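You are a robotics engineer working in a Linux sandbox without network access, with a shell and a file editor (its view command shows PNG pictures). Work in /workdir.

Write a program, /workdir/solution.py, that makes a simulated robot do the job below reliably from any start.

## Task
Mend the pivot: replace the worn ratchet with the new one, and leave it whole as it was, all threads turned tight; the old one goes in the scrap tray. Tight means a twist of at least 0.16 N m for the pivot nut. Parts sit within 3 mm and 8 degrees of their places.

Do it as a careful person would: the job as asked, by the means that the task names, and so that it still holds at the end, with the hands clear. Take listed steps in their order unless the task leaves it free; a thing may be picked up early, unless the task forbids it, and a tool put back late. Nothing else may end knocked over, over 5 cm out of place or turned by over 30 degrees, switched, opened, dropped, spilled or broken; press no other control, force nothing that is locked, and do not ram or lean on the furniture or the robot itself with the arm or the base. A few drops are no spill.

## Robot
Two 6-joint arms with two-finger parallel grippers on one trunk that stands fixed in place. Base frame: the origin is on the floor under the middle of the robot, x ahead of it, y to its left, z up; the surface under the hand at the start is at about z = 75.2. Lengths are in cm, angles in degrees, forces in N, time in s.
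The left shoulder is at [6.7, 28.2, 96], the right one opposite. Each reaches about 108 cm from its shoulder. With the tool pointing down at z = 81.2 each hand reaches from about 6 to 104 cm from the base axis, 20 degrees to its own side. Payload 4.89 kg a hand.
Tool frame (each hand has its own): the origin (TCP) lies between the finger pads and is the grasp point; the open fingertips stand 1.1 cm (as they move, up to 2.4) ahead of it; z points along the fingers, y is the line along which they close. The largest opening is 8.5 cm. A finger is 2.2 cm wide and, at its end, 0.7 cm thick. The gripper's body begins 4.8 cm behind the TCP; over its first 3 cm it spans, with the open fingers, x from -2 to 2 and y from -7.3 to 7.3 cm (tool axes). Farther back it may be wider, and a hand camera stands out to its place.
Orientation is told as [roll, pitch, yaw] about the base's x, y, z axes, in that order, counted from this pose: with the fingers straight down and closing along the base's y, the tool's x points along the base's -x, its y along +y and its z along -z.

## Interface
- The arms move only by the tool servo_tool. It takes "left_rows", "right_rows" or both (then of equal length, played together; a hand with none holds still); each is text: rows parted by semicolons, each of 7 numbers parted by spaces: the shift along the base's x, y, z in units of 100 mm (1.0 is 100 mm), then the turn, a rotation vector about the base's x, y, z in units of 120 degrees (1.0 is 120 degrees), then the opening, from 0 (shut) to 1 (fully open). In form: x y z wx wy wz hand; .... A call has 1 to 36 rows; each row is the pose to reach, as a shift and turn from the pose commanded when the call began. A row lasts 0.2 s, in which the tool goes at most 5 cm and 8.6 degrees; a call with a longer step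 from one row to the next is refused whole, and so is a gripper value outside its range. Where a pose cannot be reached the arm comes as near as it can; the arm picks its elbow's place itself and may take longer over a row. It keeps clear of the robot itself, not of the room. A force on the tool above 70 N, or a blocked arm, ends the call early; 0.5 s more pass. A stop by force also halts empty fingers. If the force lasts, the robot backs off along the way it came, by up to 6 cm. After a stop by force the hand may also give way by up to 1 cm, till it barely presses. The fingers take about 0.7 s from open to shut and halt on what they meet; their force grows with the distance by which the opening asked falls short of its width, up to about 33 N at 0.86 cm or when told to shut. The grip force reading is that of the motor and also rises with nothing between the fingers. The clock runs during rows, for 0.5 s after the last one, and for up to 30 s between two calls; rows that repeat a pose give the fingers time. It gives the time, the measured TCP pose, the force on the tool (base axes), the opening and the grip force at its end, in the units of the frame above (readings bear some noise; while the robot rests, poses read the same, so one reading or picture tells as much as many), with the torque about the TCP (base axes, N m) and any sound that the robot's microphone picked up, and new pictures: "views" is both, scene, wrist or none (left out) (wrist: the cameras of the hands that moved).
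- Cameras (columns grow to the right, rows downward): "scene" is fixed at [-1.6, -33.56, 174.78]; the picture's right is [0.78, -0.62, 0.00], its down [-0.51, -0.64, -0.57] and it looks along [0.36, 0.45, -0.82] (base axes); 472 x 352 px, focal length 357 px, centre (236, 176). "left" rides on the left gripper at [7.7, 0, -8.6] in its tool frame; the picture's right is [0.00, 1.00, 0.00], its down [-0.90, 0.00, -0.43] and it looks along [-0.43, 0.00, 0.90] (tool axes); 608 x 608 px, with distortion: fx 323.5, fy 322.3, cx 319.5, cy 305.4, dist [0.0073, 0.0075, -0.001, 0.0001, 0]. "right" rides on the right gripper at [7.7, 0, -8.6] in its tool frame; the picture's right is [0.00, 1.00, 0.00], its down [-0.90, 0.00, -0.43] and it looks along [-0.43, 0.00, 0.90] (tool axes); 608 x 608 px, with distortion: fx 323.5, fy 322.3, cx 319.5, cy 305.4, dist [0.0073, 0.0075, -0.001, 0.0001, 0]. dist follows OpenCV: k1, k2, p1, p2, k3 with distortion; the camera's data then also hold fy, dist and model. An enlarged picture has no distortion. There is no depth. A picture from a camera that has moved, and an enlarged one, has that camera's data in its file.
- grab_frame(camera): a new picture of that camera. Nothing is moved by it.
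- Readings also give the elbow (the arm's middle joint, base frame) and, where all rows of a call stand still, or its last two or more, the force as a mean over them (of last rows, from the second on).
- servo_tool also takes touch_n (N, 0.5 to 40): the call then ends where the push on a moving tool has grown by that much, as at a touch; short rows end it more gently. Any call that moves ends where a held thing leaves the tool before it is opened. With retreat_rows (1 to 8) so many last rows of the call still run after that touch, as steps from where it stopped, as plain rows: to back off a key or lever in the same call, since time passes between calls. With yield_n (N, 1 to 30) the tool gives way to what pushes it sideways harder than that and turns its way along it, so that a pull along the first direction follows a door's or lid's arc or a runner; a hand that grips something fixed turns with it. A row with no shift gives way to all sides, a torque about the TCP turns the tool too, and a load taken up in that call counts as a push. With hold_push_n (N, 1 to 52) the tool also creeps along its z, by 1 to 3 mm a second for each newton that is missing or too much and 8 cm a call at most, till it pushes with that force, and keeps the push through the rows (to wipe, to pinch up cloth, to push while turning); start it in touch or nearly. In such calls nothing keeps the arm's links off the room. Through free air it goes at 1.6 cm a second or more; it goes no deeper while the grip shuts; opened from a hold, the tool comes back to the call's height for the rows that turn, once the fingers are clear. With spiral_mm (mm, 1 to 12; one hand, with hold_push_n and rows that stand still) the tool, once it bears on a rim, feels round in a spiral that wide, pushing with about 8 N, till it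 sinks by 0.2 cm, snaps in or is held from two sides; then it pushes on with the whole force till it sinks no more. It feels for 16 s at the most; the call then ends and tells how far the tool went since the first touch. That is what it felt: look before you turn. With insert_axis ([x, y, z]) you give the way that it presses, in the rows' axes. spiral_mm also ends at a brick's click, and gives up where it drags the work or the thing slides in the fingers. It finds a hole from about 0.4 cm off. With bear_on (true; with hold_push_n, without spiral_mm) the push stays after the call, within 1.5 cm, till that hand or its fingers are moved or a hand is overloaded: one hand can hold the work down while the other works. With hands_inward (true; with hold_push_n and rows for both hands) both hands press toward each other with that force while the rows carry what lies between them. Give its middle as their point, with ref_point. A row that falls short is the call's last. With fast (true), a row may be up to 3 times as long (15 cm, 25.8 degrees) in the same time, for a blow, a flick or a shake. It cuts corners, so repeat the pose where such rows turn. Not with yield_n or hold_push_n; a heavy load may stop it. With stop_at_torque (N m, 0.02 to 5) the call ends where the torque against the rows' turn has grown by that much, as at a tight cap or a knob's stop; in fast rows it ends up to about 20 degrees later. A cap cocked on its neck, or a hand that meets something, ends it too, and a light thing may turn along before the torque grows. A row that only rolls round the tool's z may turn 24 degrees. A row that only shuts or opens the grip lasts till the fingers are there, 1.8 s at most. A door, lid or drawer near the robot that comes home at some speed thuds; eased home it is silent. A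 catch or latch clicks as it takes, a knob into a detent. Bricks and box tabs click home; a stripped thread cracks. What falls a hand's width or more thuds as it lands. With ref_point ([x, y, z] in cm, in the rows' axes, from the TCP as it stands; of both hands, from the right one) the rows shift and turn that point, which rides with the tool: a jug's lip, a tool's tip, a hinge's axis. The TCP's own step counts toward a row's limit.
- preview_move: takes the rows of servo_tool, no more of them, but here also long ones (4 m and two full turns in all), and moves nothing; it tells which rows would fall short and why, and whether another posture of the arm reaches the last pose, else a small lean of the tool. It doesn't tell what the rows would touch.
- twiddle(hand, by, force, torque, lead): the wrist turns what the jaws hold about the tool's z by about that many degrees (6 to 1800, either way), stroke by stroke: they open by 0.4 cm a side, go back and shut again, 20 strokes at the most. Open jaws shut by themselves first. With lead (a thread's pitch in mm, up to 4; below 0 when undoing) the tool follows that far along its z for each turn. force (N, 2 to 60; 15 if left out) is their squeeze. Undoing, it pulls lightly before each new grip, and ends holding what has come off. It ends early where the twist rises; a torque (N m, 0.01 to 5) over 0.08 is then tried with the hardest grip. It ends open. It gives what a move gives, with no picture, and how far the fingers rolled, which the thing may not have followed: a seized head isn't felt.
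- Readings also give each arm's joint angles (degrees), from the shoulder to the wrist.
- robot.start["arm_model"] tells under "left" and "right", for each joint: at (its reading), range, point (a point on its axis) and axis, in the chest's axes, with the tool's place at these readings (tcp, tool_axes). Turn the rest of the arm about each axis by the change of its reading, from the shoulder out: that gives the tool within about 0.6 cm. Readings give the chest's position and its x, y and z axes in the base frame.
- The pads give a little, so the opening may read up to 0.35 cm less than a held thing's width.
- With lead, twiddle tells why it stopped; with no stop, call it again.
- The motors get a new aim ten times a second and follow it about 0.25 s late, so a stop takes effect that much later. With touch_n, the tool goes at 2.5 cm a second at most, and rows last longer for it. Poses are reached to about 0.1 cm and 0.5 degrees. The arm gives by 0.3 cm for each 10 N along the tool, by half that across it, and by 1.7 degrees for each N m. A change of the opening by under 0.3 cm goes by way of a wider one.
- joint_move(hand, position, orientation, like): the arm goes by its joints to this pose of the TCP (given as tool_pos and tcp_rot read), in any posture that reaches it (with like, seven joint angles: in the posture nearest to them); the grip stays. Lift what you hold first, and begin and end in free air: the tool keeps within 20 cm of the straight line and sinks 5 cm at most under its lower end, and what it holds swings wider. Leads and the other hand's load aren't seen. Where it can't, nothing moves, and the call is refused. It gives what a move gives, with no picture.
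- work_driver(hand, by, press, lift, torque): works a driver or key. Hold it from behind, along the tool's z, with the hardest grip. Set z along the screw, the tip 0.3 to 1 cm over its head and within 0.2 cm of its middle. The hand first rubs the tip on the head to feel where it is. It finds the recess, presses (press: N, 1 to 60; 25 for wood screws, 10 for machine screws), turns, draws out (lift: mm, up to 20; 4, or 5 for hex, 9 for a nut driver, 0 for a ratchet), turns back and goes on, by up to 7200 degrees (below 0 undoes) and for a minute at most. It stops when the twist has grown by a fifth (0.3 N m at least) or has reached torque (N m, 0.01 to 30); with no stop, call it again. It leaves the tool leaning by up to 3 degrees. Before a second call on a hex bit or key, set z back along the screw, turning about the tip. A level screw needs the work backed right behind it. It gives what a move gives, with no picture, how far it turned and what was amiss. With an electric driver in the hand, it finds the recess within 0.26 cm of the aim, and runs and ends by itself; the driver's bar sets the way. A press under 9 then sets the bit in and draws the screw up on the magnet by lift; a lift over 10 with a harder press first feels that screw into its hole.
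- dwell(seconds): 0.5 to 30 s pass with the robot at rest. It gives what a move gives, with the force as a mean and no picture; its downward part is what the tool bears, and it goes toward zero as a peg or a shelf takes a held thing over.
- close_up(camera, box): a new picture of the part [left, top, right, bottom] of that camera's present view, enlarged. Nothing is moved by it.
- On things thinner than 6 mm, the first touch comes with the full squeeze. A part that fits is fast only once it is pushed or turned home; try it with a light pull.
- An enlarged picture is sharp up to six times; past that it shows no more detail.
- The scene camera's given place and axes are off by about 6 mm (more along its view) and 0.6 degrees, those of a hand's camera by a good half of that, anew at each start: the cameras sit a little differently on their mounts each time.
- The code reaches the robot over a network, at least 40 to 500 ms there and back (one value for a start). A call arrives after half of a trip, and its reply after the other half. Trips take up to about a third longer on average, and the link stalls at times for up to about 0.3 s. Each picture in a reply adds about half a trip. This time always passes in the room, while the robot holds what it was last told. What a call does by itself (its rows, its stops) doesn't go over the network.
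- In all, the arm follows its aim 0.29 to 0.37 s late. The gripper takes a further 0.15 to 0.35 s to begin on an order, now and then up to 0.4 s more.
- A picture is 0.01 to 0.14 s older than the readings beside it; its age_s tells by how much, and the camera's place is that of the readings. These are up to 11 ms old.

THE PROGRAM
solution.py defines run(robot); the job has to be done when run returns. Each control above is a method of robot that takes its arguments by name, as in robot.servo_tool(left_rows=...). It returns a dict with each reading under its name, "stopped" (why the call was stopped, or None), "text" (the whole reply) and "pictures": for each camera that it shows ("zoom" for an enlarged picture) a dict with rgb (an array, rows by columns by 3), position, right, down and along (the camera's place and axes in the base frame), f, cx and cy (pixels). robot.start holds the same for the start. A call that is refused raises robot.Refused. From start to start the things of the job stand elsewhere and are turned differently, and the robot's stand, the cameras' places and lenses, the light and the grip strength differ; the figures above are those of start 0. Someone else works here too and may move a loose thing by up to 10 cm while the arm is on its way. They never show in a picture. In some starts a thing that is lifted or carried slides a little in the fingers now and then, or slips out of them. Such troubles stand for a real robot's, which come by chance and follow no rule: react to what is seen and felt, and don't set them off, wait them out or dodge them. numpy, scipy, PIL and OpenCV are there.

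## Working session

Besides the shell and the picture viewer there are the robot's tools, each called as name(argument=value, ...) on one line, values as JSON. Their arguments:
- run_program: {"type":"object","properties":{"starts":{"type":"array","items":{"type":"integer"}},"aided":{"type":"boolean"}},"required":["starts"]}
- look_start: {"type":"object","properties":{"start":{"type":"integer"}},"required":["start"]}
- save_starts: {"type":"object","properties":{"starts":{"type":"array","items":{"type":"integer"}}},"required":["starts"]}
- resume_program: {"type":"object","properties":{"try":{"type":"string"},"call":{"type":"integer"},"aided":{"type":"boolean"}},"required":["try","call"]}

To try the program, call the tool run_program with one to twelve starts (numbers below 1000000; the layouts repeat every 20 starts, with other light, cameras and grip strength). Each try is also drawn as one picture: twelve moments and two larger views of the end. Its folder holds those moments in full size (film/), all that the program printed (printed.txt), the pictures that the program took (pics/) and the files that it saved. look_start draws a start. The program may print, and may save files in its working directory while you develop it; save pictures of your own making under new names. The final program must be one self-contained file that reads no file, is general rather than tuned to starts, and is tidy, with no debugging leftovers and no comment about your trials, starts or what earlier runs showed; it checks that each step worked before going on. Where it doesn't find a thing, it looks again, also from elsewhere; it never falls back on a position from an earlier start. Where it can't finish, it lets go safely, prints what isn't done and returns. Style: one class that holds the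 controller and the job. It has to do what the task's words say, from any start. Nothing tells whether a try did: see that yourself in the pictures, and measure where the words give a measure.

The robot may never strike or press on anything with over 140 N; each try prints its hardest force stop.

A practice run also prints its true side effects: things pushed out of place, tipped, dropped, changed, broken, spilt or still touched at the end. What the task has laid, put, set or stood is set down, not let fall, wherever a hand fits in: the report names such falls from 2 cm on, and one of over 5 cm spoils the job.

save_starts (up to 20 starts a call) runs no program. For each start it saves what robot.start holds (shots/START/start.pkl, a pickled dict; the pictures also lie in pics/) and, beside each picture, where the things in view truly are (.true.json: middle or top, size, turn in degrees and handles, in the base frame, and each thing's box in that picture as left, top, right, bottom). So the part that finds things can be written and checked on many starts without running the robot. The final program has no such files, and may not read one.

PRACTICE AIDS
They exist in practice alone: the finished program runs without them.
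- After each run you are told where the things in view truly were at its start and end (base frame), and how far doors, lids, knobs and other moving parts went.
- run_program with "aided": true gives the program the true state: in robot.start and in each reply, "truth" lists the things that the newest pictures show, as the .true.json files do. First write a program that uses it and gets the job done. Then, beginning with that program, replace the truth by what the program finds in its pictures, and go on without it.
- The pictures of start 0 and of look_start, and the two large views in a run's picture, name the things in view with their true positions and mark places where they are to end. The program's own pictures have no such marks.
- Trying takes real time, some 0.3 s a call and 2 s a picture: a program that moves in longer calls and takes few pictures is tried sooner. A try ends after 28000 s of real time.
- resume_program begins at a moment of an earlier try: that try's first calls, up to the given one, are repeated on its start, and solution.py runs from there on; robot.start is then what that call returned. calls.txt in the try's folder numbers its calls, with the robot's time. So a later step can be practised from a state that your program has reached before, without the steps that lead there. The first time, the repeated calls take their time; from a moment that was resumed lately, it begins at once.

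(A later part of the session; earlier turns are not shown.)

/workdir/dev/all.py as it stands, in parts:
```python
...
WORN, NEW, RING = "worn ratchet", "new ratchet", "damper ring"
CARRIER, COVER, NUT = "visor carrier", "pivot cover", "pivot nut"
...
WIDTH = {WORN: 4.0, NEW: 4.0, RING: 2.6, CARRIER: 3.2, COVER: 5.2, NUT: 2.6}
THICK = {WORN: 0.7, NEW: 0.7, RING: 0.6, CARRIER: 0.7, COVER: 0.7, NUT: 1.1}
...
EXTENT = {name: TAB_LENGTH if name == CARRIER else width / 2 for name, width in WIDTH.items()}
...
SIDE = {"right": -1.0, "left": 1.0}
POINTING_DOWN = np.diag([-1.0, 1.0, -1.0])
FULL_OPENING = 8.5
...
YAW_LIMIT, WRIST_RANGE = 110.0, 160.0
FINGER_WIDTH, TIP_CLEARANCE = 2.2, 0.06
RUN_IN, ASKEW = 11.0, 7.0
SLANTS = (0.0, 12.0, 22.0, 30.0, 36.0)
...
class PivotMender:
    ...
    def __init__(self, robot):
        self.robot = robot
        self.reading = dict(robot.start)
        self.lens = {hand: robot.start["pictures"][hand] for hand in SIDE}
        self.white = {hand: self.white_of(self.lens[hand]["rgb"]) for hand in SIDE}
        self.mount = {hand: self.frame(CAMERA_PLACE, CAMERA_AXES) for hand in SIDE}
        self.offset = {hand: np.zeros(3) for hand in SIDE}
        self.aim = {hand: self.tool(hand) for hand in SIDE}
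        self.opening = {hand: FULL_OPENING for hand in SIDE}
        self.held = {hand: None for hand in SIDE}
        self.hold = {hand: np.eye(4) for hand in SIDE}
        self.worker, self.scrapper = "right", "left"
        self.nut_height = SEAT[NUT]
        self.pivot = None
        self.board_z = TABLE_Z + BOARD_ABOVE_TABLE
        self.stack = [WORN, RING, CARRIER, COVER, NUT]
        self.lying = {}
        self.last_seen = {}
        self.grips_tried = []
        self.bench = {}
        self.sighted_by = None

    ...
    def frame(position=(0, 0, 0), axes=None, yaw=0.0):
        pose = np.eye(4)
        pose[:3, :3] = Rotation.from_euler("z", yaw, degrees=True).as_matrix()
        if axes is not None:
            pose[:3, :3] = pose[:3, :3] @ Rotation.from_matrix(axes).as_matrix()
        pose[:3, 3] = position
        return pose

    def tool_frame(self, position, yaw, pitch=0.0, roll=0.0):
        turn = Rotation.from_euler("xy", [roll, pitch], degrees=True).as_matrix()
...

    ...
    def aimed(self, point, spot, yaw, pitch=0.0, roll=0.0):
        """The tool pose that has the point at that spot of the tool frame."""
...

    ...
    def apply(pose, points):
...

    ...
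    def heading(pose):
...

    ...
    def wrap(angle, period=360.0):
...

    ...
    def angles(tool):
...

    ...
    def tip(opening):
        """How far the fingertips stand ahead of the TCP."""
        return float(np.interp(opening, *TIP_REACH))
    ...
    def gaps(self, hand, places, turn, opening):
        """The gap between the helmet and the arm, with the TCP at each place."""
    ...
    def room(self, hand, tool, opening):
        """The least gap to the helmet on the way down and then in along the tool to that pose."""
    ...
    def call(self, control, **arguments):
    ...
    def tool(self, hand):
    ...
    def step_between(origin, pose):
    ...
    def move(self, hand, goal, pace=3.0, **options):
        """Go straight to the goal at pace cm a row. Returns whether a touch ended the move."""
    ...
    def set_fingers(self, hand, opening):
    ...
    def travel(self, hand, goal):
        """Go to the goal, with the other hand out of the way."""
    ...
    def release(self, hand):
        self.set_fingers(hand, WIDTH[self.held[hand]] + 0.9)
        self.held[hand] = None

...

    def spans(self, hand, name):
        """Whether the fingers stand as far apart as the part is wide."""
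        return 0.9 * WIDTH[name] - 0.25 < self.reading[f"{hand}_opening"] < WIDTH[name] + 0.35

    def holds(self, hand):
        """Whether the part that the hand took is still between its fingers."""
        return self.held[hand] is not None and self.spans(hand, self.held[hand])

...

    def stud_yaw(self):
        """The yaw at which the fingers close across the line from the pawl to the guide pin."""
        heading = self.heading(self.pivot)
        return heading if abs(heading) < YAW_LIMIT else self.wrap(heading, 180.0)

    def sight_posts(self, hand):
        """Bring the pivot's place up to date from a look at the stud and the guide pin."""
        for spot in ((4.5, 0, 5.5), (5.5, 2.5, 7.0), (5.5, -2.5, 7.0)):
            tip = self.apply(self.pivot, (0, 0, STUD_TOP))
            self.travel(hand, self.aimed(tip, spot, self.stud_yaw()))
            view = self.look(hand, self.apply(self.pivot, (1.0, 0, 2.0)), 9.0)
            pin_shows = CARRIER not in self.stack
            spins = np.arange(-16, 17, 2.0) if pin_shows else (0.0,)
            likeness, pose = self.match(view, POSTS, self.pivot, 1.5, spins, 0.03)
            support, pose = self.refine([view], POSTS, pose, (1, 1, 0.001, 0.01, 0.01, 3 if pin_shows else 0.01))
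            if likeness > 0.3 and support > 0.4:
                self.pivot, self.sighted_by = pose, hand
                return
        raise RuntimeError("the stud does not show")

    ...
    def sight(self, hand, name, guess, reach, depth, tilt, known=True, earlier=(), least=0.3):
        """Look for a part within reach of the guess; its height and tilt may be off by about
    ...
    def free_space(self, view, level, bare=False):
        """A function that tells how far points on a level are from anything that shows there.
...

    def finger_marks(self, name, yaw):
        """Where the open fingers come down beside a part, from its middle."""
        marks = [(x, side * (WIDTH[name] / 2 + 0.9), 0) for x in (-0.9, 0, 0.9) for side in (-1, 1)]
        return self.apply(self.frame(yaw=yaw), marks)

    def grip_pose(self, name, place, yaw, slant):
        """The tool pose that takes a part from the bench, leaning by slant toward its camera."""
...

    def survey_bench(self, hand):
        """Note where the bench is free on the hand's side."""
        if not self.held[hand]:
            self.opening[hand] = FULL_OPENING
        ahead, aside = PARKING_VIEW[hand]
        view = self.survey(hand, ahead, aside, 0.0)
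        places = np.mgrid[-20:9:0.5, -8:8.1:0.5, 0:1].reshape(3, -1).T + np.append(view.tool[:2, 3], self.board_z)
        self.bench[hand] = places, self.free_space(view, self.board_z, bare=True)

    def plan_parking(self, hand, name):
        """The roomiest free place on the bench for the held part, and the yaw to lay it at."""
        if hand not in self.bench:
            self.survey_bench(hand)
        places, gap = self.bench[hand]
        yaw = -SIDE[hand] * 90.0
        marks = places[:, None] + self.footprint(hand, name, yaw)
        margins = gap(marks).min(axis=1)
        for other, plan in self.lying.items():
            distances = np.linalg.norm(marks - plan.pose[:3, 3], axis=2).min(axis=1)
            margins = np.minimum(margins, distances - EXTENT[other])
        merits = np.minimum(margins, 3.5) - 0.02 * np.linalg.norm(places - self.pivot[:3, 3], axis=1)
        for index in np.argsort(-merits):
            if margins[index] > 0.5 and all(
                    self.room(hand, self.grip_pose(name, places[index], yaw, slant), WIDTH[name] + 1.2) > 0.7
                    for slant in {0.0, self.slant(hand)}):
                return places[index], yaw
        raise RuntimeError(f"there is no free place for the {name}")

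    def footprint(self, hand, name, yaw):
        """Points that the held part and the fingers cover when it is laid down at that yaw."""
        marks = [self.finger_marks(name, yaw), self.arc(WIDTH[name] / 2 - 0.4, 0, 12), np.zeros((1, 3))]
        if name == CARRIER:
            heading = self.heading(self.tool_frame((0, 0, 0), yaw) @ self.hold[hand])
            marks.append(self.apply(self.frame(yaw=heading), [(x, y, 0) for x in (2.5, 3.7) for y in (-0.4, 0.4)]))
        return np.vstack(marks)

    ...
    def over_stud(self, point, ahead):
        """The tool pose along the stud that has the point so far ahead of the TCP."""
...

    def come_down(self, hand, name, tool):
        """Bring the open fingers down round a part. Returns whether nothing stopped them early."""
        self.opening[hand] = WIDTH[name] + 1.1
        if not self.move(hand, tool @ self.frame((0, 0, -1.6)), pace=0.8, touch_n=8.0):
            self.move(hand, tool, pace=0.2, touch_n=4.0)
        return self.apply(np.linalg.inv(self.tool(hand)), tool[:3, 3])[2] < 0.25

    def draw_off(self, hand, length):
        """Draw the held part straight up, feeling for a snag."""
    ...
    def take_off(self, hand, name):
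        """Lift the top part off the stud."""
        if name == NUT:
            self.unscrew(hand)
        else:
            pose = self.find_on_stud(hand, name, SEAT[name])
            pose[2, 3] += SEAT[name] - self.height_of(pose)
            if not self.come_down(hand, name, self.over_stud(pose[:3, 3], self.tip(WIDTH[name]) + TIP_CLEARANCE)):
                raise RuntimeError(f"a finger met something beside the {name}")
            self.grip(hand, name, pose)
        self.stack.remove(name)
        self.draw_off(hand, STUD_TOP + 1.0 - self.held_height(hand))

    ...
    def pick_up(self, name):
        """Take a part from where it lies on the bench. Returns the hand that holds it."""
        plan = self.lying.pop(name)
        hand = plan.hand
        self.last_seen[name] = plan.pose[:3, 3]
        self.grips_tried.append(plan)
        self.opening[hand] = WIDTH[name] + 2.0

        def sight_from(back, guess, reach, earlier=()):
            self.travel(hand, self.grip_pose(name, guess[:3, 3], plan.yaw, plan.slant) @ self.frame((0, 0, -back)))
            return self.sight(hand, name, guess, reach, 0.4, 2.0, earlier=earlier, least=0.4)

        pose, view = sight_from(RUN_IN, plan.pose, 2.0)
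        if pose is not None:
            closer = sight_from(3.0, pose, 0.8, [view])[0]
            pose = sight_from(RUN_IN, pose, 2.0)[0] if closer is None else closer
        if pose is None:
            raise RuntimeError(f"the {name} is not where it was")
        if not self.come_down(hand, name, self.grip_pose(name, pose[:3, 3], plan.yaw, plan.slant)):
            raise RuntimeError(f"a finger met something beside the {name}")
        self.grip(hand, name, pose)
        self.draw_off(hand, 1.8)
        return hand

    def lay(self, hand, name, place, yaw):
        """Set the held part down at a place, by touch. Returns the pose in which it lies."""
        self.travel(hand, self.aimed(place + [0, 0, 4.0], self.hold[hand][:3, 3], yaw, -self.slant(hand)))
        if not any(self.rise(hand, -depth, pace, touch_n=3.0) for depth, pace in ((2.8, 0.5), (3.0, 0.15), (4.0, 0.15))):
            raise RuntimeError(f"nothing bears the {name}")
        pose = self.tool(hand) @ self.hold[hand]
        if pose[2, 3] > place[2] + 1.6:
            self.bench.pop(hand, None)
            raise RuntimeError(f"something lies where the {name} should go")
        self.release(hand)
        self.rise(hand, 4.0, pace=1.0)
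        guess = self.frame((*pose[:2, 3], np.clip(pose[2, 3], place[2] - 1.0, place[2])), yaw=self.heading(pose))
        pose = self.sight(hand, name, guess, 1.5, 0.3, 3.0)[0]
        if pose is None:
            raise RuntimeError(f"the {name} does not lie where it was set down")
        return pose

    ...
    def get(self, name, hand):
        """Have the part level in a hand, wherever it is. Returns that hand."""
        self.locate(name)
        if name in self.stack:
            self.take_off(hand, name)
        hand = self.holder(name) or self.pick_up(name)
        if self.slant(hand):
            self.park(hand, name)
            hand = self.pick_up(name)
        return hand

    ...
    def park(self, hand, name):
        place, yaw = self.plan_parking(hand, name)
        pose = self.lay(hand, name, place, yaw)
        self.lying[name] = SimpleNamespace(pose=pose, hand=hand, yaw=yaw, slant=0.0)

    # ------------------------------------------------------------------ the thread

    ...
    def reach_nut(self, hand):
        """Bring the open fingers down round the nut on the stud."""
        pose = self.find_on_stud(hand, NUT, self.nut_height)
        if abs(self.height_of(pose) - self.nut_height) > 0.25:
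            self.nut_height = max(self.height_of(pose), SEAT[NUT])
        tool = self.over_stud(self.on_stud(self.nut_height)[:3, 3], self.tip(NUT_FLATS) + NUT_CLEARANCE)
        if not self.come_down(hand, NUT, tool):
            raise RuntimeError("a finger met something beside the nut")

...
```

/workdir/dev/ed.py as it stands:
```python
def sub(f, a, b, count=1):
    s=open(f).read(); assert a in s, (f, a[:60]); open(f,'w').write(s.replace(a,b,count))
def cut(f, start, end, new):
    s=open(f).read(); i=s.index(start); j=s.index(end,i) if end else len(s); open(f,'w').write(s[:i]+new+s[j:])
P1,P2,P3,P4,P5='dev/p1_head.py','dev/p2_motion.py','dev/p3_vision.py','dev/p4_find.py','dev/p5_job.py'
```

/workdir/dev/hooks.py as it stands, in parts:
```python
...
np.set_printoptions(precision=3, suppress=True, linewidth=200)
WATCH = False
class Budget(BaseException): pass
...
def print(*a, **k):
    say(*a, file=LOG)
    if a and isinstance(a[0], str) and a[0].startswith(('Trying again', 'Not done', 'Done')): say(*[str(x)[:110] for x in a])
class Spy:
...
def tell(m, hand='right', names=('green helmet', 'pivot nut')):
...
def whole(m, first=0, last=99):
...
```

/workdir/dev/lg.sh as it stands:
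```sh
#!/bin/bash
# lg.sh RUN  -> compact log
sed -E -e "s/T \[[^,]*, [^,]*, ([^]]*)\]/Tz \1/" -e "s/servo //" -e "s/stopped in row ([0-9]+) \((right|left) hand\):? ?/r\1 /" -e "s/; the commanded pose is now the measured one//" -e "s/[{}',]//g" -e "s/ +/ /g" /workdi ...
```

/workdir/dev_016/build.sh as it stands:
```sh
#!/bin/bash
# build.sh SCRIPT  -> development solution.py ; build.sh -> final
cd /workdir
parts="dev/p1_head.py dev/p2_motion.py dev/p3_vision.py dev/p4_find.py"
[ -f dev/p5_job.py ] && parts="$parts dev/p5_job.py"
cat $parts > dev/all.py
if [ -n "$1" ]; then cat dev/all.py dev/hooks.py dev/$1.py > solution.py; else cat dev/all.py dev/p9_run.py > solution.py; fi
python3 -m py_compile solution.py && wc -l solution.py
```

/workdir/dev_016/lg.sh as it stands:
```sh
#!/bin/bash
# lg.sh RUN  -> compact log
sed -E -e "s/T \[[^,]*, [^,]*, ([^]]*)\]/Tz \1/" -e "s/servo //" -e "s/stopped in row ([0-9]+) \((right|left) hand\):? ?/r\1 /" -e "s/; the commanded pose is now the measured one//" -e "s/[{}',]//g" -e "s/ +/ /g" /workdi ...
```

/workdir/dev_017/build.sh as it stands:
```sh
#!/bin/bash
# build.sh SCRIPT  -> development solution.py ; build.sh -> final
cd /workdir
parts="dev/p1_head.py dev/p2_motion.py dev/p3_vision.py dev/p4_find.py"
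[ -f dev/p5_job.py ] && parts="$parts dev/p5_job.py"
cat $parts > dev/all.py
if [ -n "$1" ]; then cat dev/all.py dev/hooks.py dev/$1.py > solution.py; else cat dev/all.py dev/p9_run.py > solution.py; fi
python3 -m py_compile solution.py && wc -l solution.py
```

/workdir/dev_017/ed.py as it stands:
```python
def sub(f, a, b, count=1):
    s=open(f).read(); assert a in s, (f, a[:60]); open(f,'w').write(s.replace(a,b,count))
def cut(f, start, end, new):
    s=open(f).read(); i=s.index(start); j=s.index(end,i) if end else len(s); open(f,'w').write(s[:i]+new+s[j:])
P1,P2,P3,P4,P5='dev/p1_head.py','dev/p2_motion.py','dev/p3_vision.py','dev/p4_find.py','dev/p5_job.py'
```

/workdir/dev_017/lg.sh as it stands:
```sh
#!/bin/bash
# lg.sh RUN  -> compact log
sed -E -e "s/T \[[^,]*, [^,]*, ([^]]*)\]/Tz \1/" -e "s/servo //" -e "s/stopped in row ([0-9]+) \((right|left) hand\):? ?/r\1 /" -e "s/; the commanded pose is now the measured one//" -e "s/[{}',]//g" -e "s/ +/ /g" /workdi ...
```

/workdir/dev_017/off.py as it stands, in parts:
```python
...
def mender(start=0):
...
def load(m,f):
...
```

```bash
cd /workdir; dev/lg.sh 022_start0 200 | tail -45
```

```text
#1 t=75 r [25.8 -13.89 90.02] [0.1 -0.3 89.2] F [-0.3 -0.2 0.2] Tz 0.02 o 6.03 g 0.1 
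 see v[2] new ratchet: match 1.00 support 0.96 [ 25.964 -14.057 76.704] hd -2.0 tilt [-0.1 -0.2] (truth [26.0 -14.0 76.9] -90.0 0)
#3 t=80 r [25.98 -14.05 81.93] [0.1 -0.4 89.2] F [0.7 -0.1 -0.6] Tz -0.04 o 6.03 g 0.1 touch_n: 8.0 
 see v[2 4] new ratchet: match 0.99 support 0.90 [ 25.964 -14.01 76.58 ] hd -2.0 tilt [-0.1 -1. ] (truth [26.0 -14.0 76.9] -90.0 0)
#5 t=81 r [26.08 -13.96 80.38] [-0.3 -0.1 89.2] F [0.6 -0.1 0.4] Tz 0.02 o 5.13 g 0.1 touch_n: 8.0 
#6 t=84 r [25.97 -13.97 78.92] [-0.3 -0.1 89.2] F [-0.8 -0.5 0.1] Tz -0.02 o 5.13 g 0.0 touch_n: 4.0 
#7 t=86 r [25.96 -13.97 78.91] [-0.3 -0.1 89.2] F [0.0 0.0 -0.2] Tz -0.02 o 4.02 g 33.2 
#8 t=88 r [25.99 -13.98 80.71] [-0.3 0.0 89.2] F [-0.1 -0.1 0.3] Tz 0.0 o 4.02 g 32.7 touch_n: 8.0 
#9 t=90 r [42.01 -16.62 86.31] [0.3 0.1 89.7] F [0.5 -0.6 0.2] Tz 0.03 o 4.02 g 32.5 
#10 t=93 r [41.89 -16.57 82.21] [0.1 -0.1 90.1] F [0.2 0.5 0.2] Tz 0.02 o 4.02 g 32.9 touch_n: 8.0 
#11 t=95 r [41.74 -16.59 79.29] [0.1 -0.1 90.1] F [0.4 0.0 0.2] Tz -0.01 o 4.02 g 32.5 touch_n: 3.0 
#12 t=97 r [41.82 -16.61 78.16] [0.1 -0.1 90.1] F [-0.5 0.2 0.3] Tz -0.01 o 4.02 g 33.0 touch_n: 3.0 STOP r11 touch 
#13 t=99 r [41.82 -16.61 78.16] [0.1 -0.1 90.1] F [0.0 -0.3 -0.2] Tz 0.03 o 4.89 g 0.0 
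#14 t=100 r [41.91 -16.5 82.08] [0.0 -0.1 90.1] F [-0.4 0.4 0.8] Tz -0.02 o 4.89 g 0.1 
 see v[15] new ratchet: match 0.95 support 0.93 [ 41.803 -16.724 75.871] hd -1.0 tilt [-0. -0.1] (truth [41.9 -16.6 76.1] -89.0 0)
#16 t=104 r [41.82 -16.66 112.03] [0.0 -0.1 90.1] F [-0.4 -0.3 0.1] Tz 0.01 o 4.89 g 0.0 
#17 t=107 r [41.87 -16.63 111.79] [0.0 -0.2 -10.2] F [0.4 -0.3 -0.2] Tz -0.02 o 4.89 g 0.0 
#18 t=119 r [41.81 -16.65 84.29] [0.1 -0.2 -10.1] F [-0.4 0.1 -0.7] Tz -0.03 o 4.89 g 0.1 touch_n: 8.0 STOP r30 touch 
Traceback (most recent call last):
 File "solution.py" line 1419 in run
 try: script(m)
 ~~~~~~^^^
 File "solution.py" line 1431 in script
 m.travel(hand m.grip_pose(name pose[:3 3] -10.0 0) @ m.frame((0 0 -4.5)))
 ~~~~~~~~^^^^^^^^^^^^^^^^^^^^^^^^^^^^^^^^^^^^^^^^^^^^^^^^^^^^^^^^^^^^^^^^^^^^^^^^
 File "solution.py" line 309 in travel
 self.hop(hand goal)
 ~~~~~~~~^^^^^^^^^^^^
 File "solution.py" line 324 in hop
 raise RuntimeError(f"the hand hand met something on its way down")
RuntimeError: the right hand met something on its way down
```

```bash
cd /workdir; cat > /tmp/t.py <<'EOF'
exec(open('/workdir/dev/off.py').read())
m=mender(0); v=load(m,'/workdir/runs/022_start0/v015.pkl')
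p=np.array([41.8,-16.7,75.8])
for yaw in range(-105,106,15): print(yaw,[round(m.room('right',m.grip_pose(NEW,p,yaw,s),5.2),1) for s in SLANTS])
print(m.gaps('right',np.array([[41.81,-16.65,84.29]]),m.tool_frame((0,0,0),-10)[:3,:3],4.9))
EOF
python3 /tmp/t.py; sed -i 's/-10\.0/-35.0/g' dev/s7.py; dev/build.sh s7
```

```text
-105 [-3.7, -6.5, -9.1, -10.9, -11.7]
-90 [-4.0, -7.0, -10.1, -12.8, -14.4]
-75 [-3.6, -6.5, -9.3, -11.5, -11.2]
-60 [-2.6, -5.0, -7.2, -7.9, -7.6]
-45 [-1.1, -3.0, -4.3, -4.6, -5.7]
-30 [0.4, -1.1, -2.5, -3.2, -3.9]
-15 [-0.1, -0.8, -1.2, -1.4, -1.4]
0 [-0.3, -0.1, 0.2, 0.6, 0.9]
15 [-0.1, 0.9, 1.7, 2.4, 3.0]
30 [0.5, 2.0, 3.2, 4.0, 4.6]
45 [1.3, 3.2, 4.6, 5.4, 6.0]
60 [2.3, 4.5, 5.9, 6.7, 7.2]
75 [2.4, 4.7, 6.2, 7.4, 8.2]
90 [2.4, 4.8, 6.3, 7.5, 8.2]
105 [2.4, 4.7, 6.2, 7.3, 8.1]
[-0.215]
1447 solution.py
```

resume_program(try="019_start0", call=42, aided=true)

```text
start 0: the program ran to its end; ended at 152 s after 37 calls; force stops 0; side effects: none; picture: runs/023_start0/film.png
truly, at the start (base frame, cm): new ratchet middle [26.0, -14.0, 76.9], turned -90.0 degrees; visor carrier middle [42.9, 5.6, 104.7], turned -90.0 degrees; pivot cover middle [42.9, 4.4, 105.4], turned -90.0 degrees; pawl middle [42.9, 1.4, 103.6], turned -90.0 degrees; pivot nut middle [42.9, 4.5, 106.3], turned -90.0 degrees; worn ratchet middle [42.9, 4.4, 103.4], turned -90.0 degrees; scrap tray top [27.1, 19.8, 76.2], turned -90.0 degrees; green helmet middle [43.2, 4.2, 91.9], turned -90.0 degrees
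truly, at the end (base frame, cm): new ratchet middle [41.9, -16.7, 76.1], turned -89.0 degrees; visor carrier middle [43.0, 5.5, 104.7], turned -91.0 degrees; pivot cover middle [43.0, 4.2, 105.4], turned -91.0 degrees; pawl middle [42.9, 1.3, 103.6], turned -91.0 degrees; pivot nut middle [43.0, 4.3, 106.3], turned -91.0 degrees; worn ratchet middle [43.0, 4.2, 103.4], turned -91.0 degrees; scrap tray top [27.1, 19.8, 76.2], turned -90.0 degrees; cloth caddy middle [47.0, -28.2, 77.0], turned -90.0 degrees; green helmet middle [43.2, 4.2, 91.9], turned -91.0 degrees; divider middle [41.5, -39.7, 78.8], turned 0.0 degrees; cradle board middle [40.0, 4.0, 77.6], turned -90.0 degrees; pivot leaflet middle [69.5, 4.0, 89.0], turned -90.0 degrees; scrap tray middle [27.1, 19.8, 77.2], turned -90.0 degrees; green cloth middle [30.8, 38.4, 76.9]; pink cloth middle [46.1, 36.2, 76.4]
real 111.86823582649231 clock 152.3 calls 37
```

```bash
cd /workdir; dev/lg.sh 023_start0 200 | tail -n +17
```

```text
#17 t=107 r [41.88 -16.68 111.76] [0.1 0.3 -35.2] F [0.2 0.0 0.5] Tz -0.04 o 4.88 g 0.1 
#18 t=120 r [41.82 -16.68 82.61] [0.0 0.3 -35.1] F [0.1 0.6 -0.1] Tz -0.01 o 4.88 g 0.1 touch_n: 8.0 
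#19 t=121 r [41.84 -16.72 81.04] [-0.3 -0.1 -35.2] F [0.4 -0.6 1.4] Tz 0.03 o 5.1 g 0.9 touch_n: 8.0 STOP r4 touch 
came down False
#20 t=123 r [41.85 -16.72 81.0] [-0.5 -0.1 -35.3] F [-4.2 1.1 11.4] Tz -0.12 o 5.15 g 2.6 
#21 t=124 dwell r [41.86 -16.72 81.0] [-0.5 -0.1 -35.3] F [-4.1 0.6 10.3] Tz -0.16 o 5.2 g 2.4 seconds: 0.5 
line of action [-1.498 -3.123 -0.415] [-4.1 0.6 10.3] [-0.31 0.17 -0.16]
#22 t=125 dwell r [41.86 -16.72 81.0] [-0.5 -0.1 -35.3] F [-4.2 0.8 10.9] Tz -0.19 o 5.16 g 2.9 seconds: 0.5 
line of action [-1.224 -2.888 -0.26 ] [-4.2 0.8 10.9] [-0.29 0.14 -0.19]
#23 t=126 r [41.99 -16.65 82.64] [-0.1 0.0 -35.1] F [0.3 -0.6 0.9] Tz 0.01 o 5.07 g 0.1 
#24 t=128 r [41.92 -16.76 81.87] [0.3 0.0 -34.7] F [0.4 0.5 0.8] Tz 0.0 o 0.0 g 25.7 
#25 t=133 r [41.84 -16.76 78.87] [0.2 0.0 -34.7] F [-0.1 -0.3 0.8] Tz -0.05 o 0.0 g 26.1 touch_n: 2.0 STOP r23 touch 
#26 t=134 r [41.84 -16.76 78.87] [0.3 0.0 -34.7] F [-0.9 -0.1 3.2] Tz -0.01 o 0.0 g 26.2 
#27 t=136 r [41.84 -14.78 78.88] [0.7 -0.1 -34.1] F [-1.4 -7.5 4.4] Tz 0.37 o 0.0 g 25.8 
#28 t=137 r [41.89 -14.79 83.57] [0.3 0.2 -34.8] F [0.4 -3.1 -3.0] Tz -0.12 o 0.0 g 26.1 
#29 t=139 r [41.89 -14.84 83.65] [0.6 0.2 -35.3] F [1.1 -3.3 -1.0] Tz -0.14 o 6.0 g 0.0 
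 see v[30] new ratchet: match 0.94 support 0.91 [ 41.792 -16.776 75.863] hd -0.9 tilt [0. 0.1] (truth [41.9 -16.7 76.1] -89.0 0)
#31 t=141 r [41.92 -16.81 81.88] [0.2 -0.1 -35.2] F [0.1 -0.5 -0.6] Tz 0.01 o 0.02 g 26.0 
#32 t=146 r [41.82 -16.66 78.89] [0.2 0.0 -35.2] F [-0.2 0.2 0.3] Tz 0.01 o 0.02 g 25.9 touch_n: 2.0 STOP r23 touch 
#33 t=147 r [41.86 -16.7 78.89] [0.2 0.0 -35.2] F [-2.1 0.0 2.5] Tz 0.02 o 0.02 g 24.9 
#34 t=149 r [40.48 -17.95 78.87] [0.5 -0.1 -35.2] F [1.3 3.2 5.1] Tz -0.01 o 0.02 g 26.3 
#35 t=150 r [40.36 -18.05 83.71] [0.3 -0.1 -35.2] F [-0.4 0.2 -0.3] Tz 0.03 o 0.02 g 25.9 
#36 t=152 r [40.37 -18.04 83.71] [0.2 -0.1 -35.2] F [-0.6 -0.8 0.6] Tz 0.0 o 6.0 g 0.0 
 see v[37] new ratchet: match 0.93 support 0.92 [ 41.817 -16.79 75.855] hd -0.9 tilt [0.1 0.2] (truth [41.9 -16.7 76.1] -89.0 0)
```

```bash
cd /workdir; cat > /tmp/e.py <<'EOF'
exec(open('dev/ed.py').read())
cut(P4, '    def finger_marks(self', '    def survey_bench(self', '''    def finger_marks(self, breadth, yaw):
        """Where the open fingers come down beside a part of that breadth, from its middle."""
        marks = [(x, side * (breadth / 2 + y), 0) for x in (-1, 0, 1) for y in (0.6, 1.1, 1.6) for side in (-1, 1)]
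        return self.apply(self.frame(yaw=yaw), marks)

    def between_fingers(self, name, pose, yaw):
        """The middle and the breadth of what fingers at that yaw close on."""
        rim = self.apply(self.frame(yaw=self.heading(pose) - yaw), self.rim(name))
        across = rim[np.abs(rim[:, 0]) < FINGER_WIDTH / 2 + 0.15, 1]
        middle = self.apply(self.frame(pose[:3, 3], yaw=yaw), (0, (across.max() + across.min()) / 2, 0))
        return middle, max(np.ptp(across), WIDTH[name])

    def grip_pose(self, middle, breadth, yaw, slant):
        """The tool pose that takes a part from the bench, leaning by slant toward its camera."""
        inward = FINGER_WIDTH / 2 - slant / SLANTS[-1]
        corner = self.apply(self.frame(middle, yaw=yaw), (-inward, 0, TIP_CLEARANCE))
        return self.aimed(corner, (FINGER_WIDTH / 2, 0, self.tip(breadth)), yaw, -slant)

    def plan_grip(self, view, name, pose):
        """Choose the hand, yaw and slant with most room to take a part where it lies,
        unlike the grips that have failed there."""
        place, options = pose[:3, 3], []
        gap = self.free_space(view, place[2] + THICK[name])
        yaws = self.heading(self.pivot) + np.arange(0, 360, 15)
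        if name == CARRIER:
            yaws = np.append(yaws, self.heading(pose) + np.array([0, 180]))
        failed = [grip for grip in self.failed_grips if np.linalg.norm(grip.pose[:2, 3] - place[:2]) < 1.5]
        for hand, yaw, slant in product(SIDE, self.wrap(yaws), SLANTS):
            if abs(yaw) > YAW_LIMIT or SIDE[hand] * (place[1] - self.pivot[1, 3]) < -22.0:
                continue
            middle, breadth = self.between_fingers(name, pose, yaw)
            room = self.room(hand, self.grip_pose(middle, breadth, yaw, slant), breadth + 1.2)
            crowded = (gap(middle + self.finger_marks(breadth, yaw)) < 0.15).mean()
            again = sum(np.exp(-(self.wrap(grip.yaw - yaw, 180) / 20) ** 2 - ((grip.slant - slant) / 30) ** 2)
                        for grip in failed)
            crosswise = abs(self.wrap(yaw - self.heading(pose if name == CARRIER else self.pivot), 180))
            oblique = abs(self.wrap(yaw - self.heading(self.pivot), 90)) > 1 and name != CARRIER
            merit = (min(room, 1.5) - 4 * crowded - 0.03 * slant - 2.5 * again - 0.4 * oblique
                     - 0.002 * crosswise - 0.6 * (name == CARRIER and crosswise > 25)
                     - 0.001 * abs(yaw - self.stud_yaw()) - 0.1 * (hand != self.worker))
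            if room > -0.3:
                options.append((merit, SimpleNamespace(pose=pose, hand=hand, yaw=yaw, slant=slant)))
        if not options:
            raise RuntimeError(f"no hand has room to take the {name}")
        return max(options, key=lambda option: option[0])[1]

''')
sub(P4, "self.grip_pose(name, places[index], yaw, slant)", "self.grip_pose(places[index], WIDTH[name], yaw, slant)")
sub(P4, "marks = [self.finger_marks(name, yaw),", "marks = [self.finger_marks(WIDTH[name], yaw),")
sub(P1, "self.grips_tried = []", "self.failed_grips = []")
cut(P5, '    def come_down(self', '        if not self.move(hand, tool @', '''    def come_down(self, hand, breadth, tool):
        """Bring the open fingers down round a part. Returns whether nothing stopped them early."""
        self.opening[hand] = breadth + 1.1
''')
sub(P5, "self.come_down(hand, name, self.over_stud(pose[:3, 3], self.tip(WIDTH[name]) + TIP_CLEARANCE)):", "self.come_down(hand, WIDTH[name], tool):")
sub(P5, "            if not self.come_down(hand, WIDTH[name], tool):", "            tool = self.over_stud(pose[:3, 3], self.tip(WIDTH[name]) + TIP_CLEARANCE)\n            if not self.come_down(hand, WIDTH[name], tool):")
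sub(P5, "self.come_down(hand, NUT, tool)", "self.come_down(hand, WIDTH[NUT], tool)")
cut(P5, '        self.grips_tried.append(plan)', '    def lay(self', '''        self.failed_grips.append(plan)
        breadth = self.between_fingers(name, plan.pose, plan.yaw)[1]
        self.opening[hand] = min(breadth + 2.0, FULL_OPENING)

        def tool_for(pose):
            return self.grip_pose(*self.between_fingers(name, pose, plan.yaw), plan.yaw, plan.slant)

        def sight_from(back, guess, reach, earlier=()):
            self.travel(hand, tool_for(guess) @ self.frame((0, 0, -back)))
            return self.sight(hand, name, guess, reach, 0.4, 2.0, earlier=earlier, least=0.4)

        pose, view = sight_from(RUN_IN, plan.pose, 2.0)
        if pose is not None:
            self.opening[hand] = breadth + 1.1
            closer = sight_from(4.0, pose, 0.8, [view])[0]
            pose = sight_from(RUN_IN, pose, 2.0)[0] if closer is None else closer
        if pose is None:
            raise RuntimeError(f"the {name} is not where it was")
        if not self.come_down(hand, breadth, tool_for(pose)):
            raise RuntimeError(f"a finger met something beside the {name}")
        self.grip(hand, name, pose)
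        self.draw_off(hand, 1.8)
        self.failed_grips.pop()
        return hand

''')
sub(P5, "pose = self.sight(hand, name, guess, 1.5, 0.3, 3.0)[0]", "pose = self.sight(hand, name, guess, 2.0, 0.3, 3.0, known=False, least=0.4)[0]")
sub(P5, '''        if self.slant(hand):
            self.park(hand, name)''', '''        if self.askew(hand):
            self.park(hand, name)''')
sub(P5, '''            if self.slant(hand):
                raise''', '''            if self.askew(hand):
                raise''')
sub(P5, '''        pose = self.lay(hand, name, place, yaw)
        self.lying''', '''        pose = self.lay(hand, name, place, yaw)
        if name == CARRIER:
            yaw = self.facing(self.heading(pose))
        self.lying''')
cut(P4, '    def stud_yaw(self', '    def sight_posts(self', '''    def facing(self, heading):
        """The tool's yaw along a heading, or against it where the wrist needs that."""
        return heading if abs(heading) < YAW_LIMIT else self.wrap(heading, 180.0)

    def stud_yaw(self):
        """The yaw at which the fingers close across the line from the pawl to the guide pin."""
        return self.facing(self.heading(self.pivot))

''')
sub(P2, "self.set_fingers(hand, WIDTH[self.held[hand]] + 0.9)", 'self.set_fingers(hand, max(WIDTH[self.held[hand]], self.reading[f"{hand}_opening"]) + 0.9)')
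cut(P2, '    def spans(self', '    def holds(self', '''    def askew(self, hand):
        """Whether the held part sits in the fingers so that it cannot go on the stud."""
        return self.slant(hand) or self.held[hand] == CARRIER and abs(self.hold[hand][1, 0]) > 0.5

    def spans(self, hand, name):
        """Whether the fingers stand as far apart as the part is wide or long."""
        return 0.9 * WIDTH[name] - 0.25 < self.reading[f"{hand}_opening"] < WIDTH[name] / 2 + EXTENT[name] + 0.35

''')
EOF
python3 /tmp/e.py
cat > dev/s8.py <<'EOF'
BUDGET = 1300
TRIES = 10
WATCH = False
ALL = ('pivot nut', 'pivot cover', 'visor carrier', 'damper ring', 'new ratchet', 'worn ratchet')
def script(m):
    rng = np.random.default_rng(int(abs(m.reading['right_tool_pos'][0] * 1000 + m.lens['right']['rgb'].sum())) + SEED)
    carry, follow, st = m.carry, m.follow, dict(on=False, last=-9, n=0)
    def carry2(hand, goal):
        st['n'] += 1
        far = np.linalg.norm(goal[:2, 3] - m.tool(hand)[:2, 3]) > 15
        st['on'] = far and st['n'] - st['last'] > 1 and rng.random() < P_DROP
        try: carry(hand, goal)
        finally: st['on'] = False
    def follow2(hand, poses, **k):
        if not st['on']: return follow(hand, poses, **k)
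        st['on'] = False; st['last'] = st['n']; name = m.held[hand]
        cutat = int(rng.integers(0, len(poses) - 1)); poses = poses[:cutat + 3][:20]; cutat = min(cutat, len(poses) - 1)
        rows = [np.append(m.step_between(m.aim[hand], p) / [10, 10, 10, 120, 120, 120], 0.0 if i < cutat else min(1, (m.reading[hand + '_opening'] + 2.5) / 8.5)) for i, p in enumerate(poses)]
        m.call('servo_tool', **{hand + '_rows': ';'.join(' '.join(f'{v:.5f}' for v in r) for r in rows)})
        m.aim[hand] = m.tool(hand); m.last_seen[name] = m.tool(hand)[:3, 3]; m.held[hand] = None
        m.opening[hand] = m.reading[hand + '_opening']
        print('DROP', name, 'from', (poses[min(cutat + 1, len(poses) - 1)][:3, 3] - m.pivot[:3, 3]).round(0))
        raise RuntimeError(f'let go of the {name} on purpose')
    m.carry, m.follow = carry2, follow2
    try: whole(m)
    finally: tell(m, names=ALL)
P_DROP, SEED = 0.45, 0
EOF
sed -i "s/if a and isinstance(a\[0\], str) and a\[0\].startswith(('Trying again', 'Not done', 'Done')): say/if LOUD and a and isinstance(a[0], str) and a[0].startswith(('Trying again', 'Not done', 'Done')): say/; s/^WATCH = False/WATCH = False; LOUD = False/" dev/hooks.py
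cat > dev/t16.py <<'EOF'
exec(open('/workdir/dev/off.py').read())
m=mender(2); v=load(m,'/workdir/runs/019_start2/v204.pkl')
for name,pose in ((CARRIER,m.frame((46.9,-31.6,75.8),yaw=-35.6)),):
    for i in range(7):
        t=time.time(); p=m.plan_grip(v,name,pose); m.failed_grips.append(p)
        mid,b=m.between_fingers(name,pose,p.yaw)
        print(name,p.hand,round(p.yaw),p.slant,mid,round(b,2),'room',round(m.room(p.hand,m.grip_pose(mid,b,p.yaw,p.slant),b+1.2),2),round(time.time()-t,1))
m=mender(0); v=load(m,'/workdir/runs/019_start0/v041.pkl')
p=m.plan_grip(v,NEW,m.frame((25.96,-14.03,76.6))); print(p.hand,p.yaw,p.slant)
# carry profiles
P=m.pivot[:3,3]
m.follow=lambda hand,poses,**k: print(np.array([np.append(q[:3,3]-P,m.angles(q)[2]) for q in poses]).round(1).T)
for hand,name,a,b in (('right',CARRIER,((5,-53,-24),90),((0,0,7.2),90)),('right',RING,((0,0,7),90),((5,-53,-21),90)),('right',NEW,((-17,-18.4,-22.3),90),((0,0,7),90)),('left',WORN,((0,0,7),90),((-15.8,15.4,-20.5),0))):
    m.held={h:None for h in SIDE}; m.held[hand]=name; m.hold[hand]=m.frame((0,0,2.3),POINTING_DOWN)
    m.aim[hand]=m.tool_frame(P+a[0],a[1]); m.reading[hand+'_joint angles']=[0,0,0,0,0,0,SIDE[hand]*a[1]]; m.reading[hand+'_tcp_rot']=[0,0,a[1]]
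    print(name); m.carry(hand,m.tool_frame(P+b[0],b[1]))
EOF
dev/build.sh s8; python3 dev/t16.py
```

```text
1477 solution.py
visor carrier right 90 0.0 [ 47.631 -31.599  75.8  ] 4.66 room 2.39 2.1
visor carrier right 30 0.0 [ 47.517 -32.667  75.8  ] 5.66 room 1.29 1.8
visor carrier right 105 36.0 [ 47.058 -31.557  75.8  ] 3.53 room 8.12 1.8
visor carrier right -30 0.0 [ 46.9 -31.6  75.8] 3.2 room 0.42 1.8
visor carrier right 60 0.0 [ 48.008 -32.239  75.8  ] 5.76 room 2.68 2.0
visor carrier right 105 0.0 [ 47.058 -31.557  75.8  ] 3.53 room 2.36 2.0
visor carrier right 30 36.0 [ 47.517 -32.667  75.8  ] 5.66 room 5.28 2.0
right -0.6167813862349476 0.0
visor carrier
[[  5.    5.    4.6   4.2   3.8   3.3   2.9   2.5   2.1   2.1   2.    1.9   1.7   1.5   1.1   0.7   0.3   0. ]
 [-53.  -53.  -48.6 -44.2 -39.9 -35.5 -31.1 -26.7 -22.3 -21.9 -21.5 -20.5 -18.4 -15.5 -11.7  -7.8  -3.6   0. ]
 [-20.3 -16.7 -16.7 -16.7 -16.7 -16.7 -16.7 -16.7 -16.7 -12.4  -8.   -3.8   0.    3.2   5.4   7.2   7.8   7.8]
 [ 90.   90.   90.   90.   90.   90.   90.   90.   90.   90.   90.   90.   90.   90.   90.   90.   90.   90. ]]
damper ring
[[  0.4   0.7   1.    1.4   1.6   1.8   1.8   2.    2.4   2.8   3.2   3.6   4.    4.4   4.8   5. ]
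 [ -4.4  -7.5 -11.  -14.4 -17.1 -18.6 -19.6 -21.3 -24.9 -29.3 -33.7 -38.1 -42.5 -46.8 -51.2 -53. ]
 [  6.8   5.1   3.    0.3  -3.2  -7.3 -11.6 -15.6 -16.7 -16.7 -16.7 -16.7 -16.7 -16.7 -16.7 -16.7]
 [ 90.   90.   90.   90.   90.   90.   90.   90.   90.   90.   90.   90.   90.   90.   90.   90. ]]
new ratchet
[[-17.  -17.  -15.9 -15.1 -14.2 -12.6 -10.4  -7.9  -5.2  -2.9   0. ]
 [-18.4 -18.4 -17.2 -16.3 -15.4 -13.6 -11.3  -8.5  -5.7  -3.2   0. ]
 [-19.5 -16.7 -13.1  -8.9  -4.7  -1.1   1.9   3.8   5.3   6.8   7. ]
 [ 90.   90.   90.   90.   90.   90.   90.   90.   90.   90.   90. ]]
worn ratchet
[[ -1.4  -2.8  -4.2  -5.5  -6.9  -8.3  -9.8 -11.2 -12.6 -14.  -15.4 -15.8]
 [  1.4   2.7   4.1   5.4   6.8   8.1   9.5  10.9  12.2  13.6  15.   15.4]
 [  6.8   6.8   6.8   5.    4.4   3.8   2.7   1.6  -0.   -2.1  -4.2  -5.2]
 [ 82.   74.   66.   58.4  50.4  42.4  34.4  26.4  18.4  10.4   2.4   0. ]]
```

```bash
cd /workdir; cat > /tmp/t.py <<'EOF'
exec(open('/workdir/dev/off.py').read())
for st,f in ((0,'019_start0/v041.pkl'),(2,'019_start2/v204.pkl')):
    m=mender(st); v=load(m,'/workdir/runs/'+f); P=m.pivot[:3,3]
    for yaw in (-90,-45,0,45,90):
        print(st,yaw,'tray left',round(m.room('left',m.grip_pose(P+(-15.8,15.4,-26.9),4,yaw,0),5.0),1),'peg right',round(m.room('right',m.grip_pose(P+(-17,-18.4,-26.4),4,yaw,0),5.0),1))
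m.follow=lambda hand,poses,**k: print(np.array([np.append(q[:3,3]-P,m.angles(q)[2]) for q in poses]).round(1).T)
for hand,name,a,b in (('left',WORN,((0,0,7),-90),((-15.8,15.4,-20.5),-90)),('left',WORN,((0,0,7),-90),((0,21,-20.5),-90)),('left',WORN,((0,21,-16.7),-90),((-15.8,15.4,-20.5),-90))):
    m.held={h:None for h in SIDE}; m.held[hand]=name; m.hold[hand]=m.frame((0,0,2.3),POINTING_DOWN)
    m.aim[hand]=m.tool_frame(P+a[0],a[1]); m.reading[hand+'_joint angles']=[0,0,0,0,0,0,SIDE[hand]*a[1]]; m.reading[hand+'_tcp_rot']=[0,0,a[1]]
    print(name); m.carry(hand,m.tool_frame(P+b[0],b[1]))
EOF
python3 /tmp/t.py; grep -n "stud_yaw" dev/p*.py | cut -c1-170
```

```text
0 -90 tray left 0.5 peg right 0.1
0 -45 tray left 0.5 peg right 1.0
0 0 tray left -0.4 peg right 1.5
0 45 tray left -1.8 peg right 3.4
0 90 tray left -0.9 peg right 3.4
2 -90 tray left 0.6 peg right 0.2
2 -45 tray left 0.6 peg right 1.0
2 0 tray left -0.5 peg right 1.5
2 45 tray left -1.7 peg right 3.3
2 90 tray left -1.0 peg right 3.3
worn ratchet
[[ -3.1  -5.5  -8.3 -11.  -13.2 -15.  -15.8]
 [  3.    5.4   8.1  10.7  12.9  14.6  15.4]
 [  6.8   5.    3.8   1.8  -1.2  -4.8  -8.7]
 [-90.  -90.  -90.  -90.  -90.  -90.  -90. ]]
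worn ratchet
[[  0.    0.    0.    0.    0.    0.    0.    0.    0. ]
 [  4.4   7.3  11.1  14.4  17.1  18.4  19.   20.2  21. ]
 [  6.8   4.8   3.1   0.3  -3.2  -7.3 -11.7 -15.9 -16.7]
 [-90.  -90.  -90.  -90.  -90.  -90.  -90.  -90.  -90. ]]
worn ratchet
[[ -4.1  -7.9 -11.  -15.  -15.8]
 [ 19.5  18.2  17.1  15.7  15.4]
 [-16.7 -15.2 -12.4 -11.7 -11.7]
 [-90.  -90.  -90.  -90.  -90. ]]
dev/p4_find.py:114:    def stud_yaw(self):
dev/p4_find.py:122:            self.travel(hand, self.aimed(tip, spot, self.stud_yaw()))
dev/p4_find.py:150:        self.travel(hand, self.aimed(top, (1.5, 0, 5.0 + STUD_TOP - SEAT[name] - THICK[name]), self.stud_yaw()))
dev/p4_find.py:292:                     - 0.001 * abs(yaw - self.stud_yaw()) - 0.1 * (hand != self.worker))
dev/p5_job.py:6:        turn = self.frame(yaw=self.stud_yaw() - self.heading(self.pivot))[:3, :3]
dev/p5_job.py:311:        excess = self.feel(self.worker, top, self.stud_yaw(), 1.2) - top[2]
```

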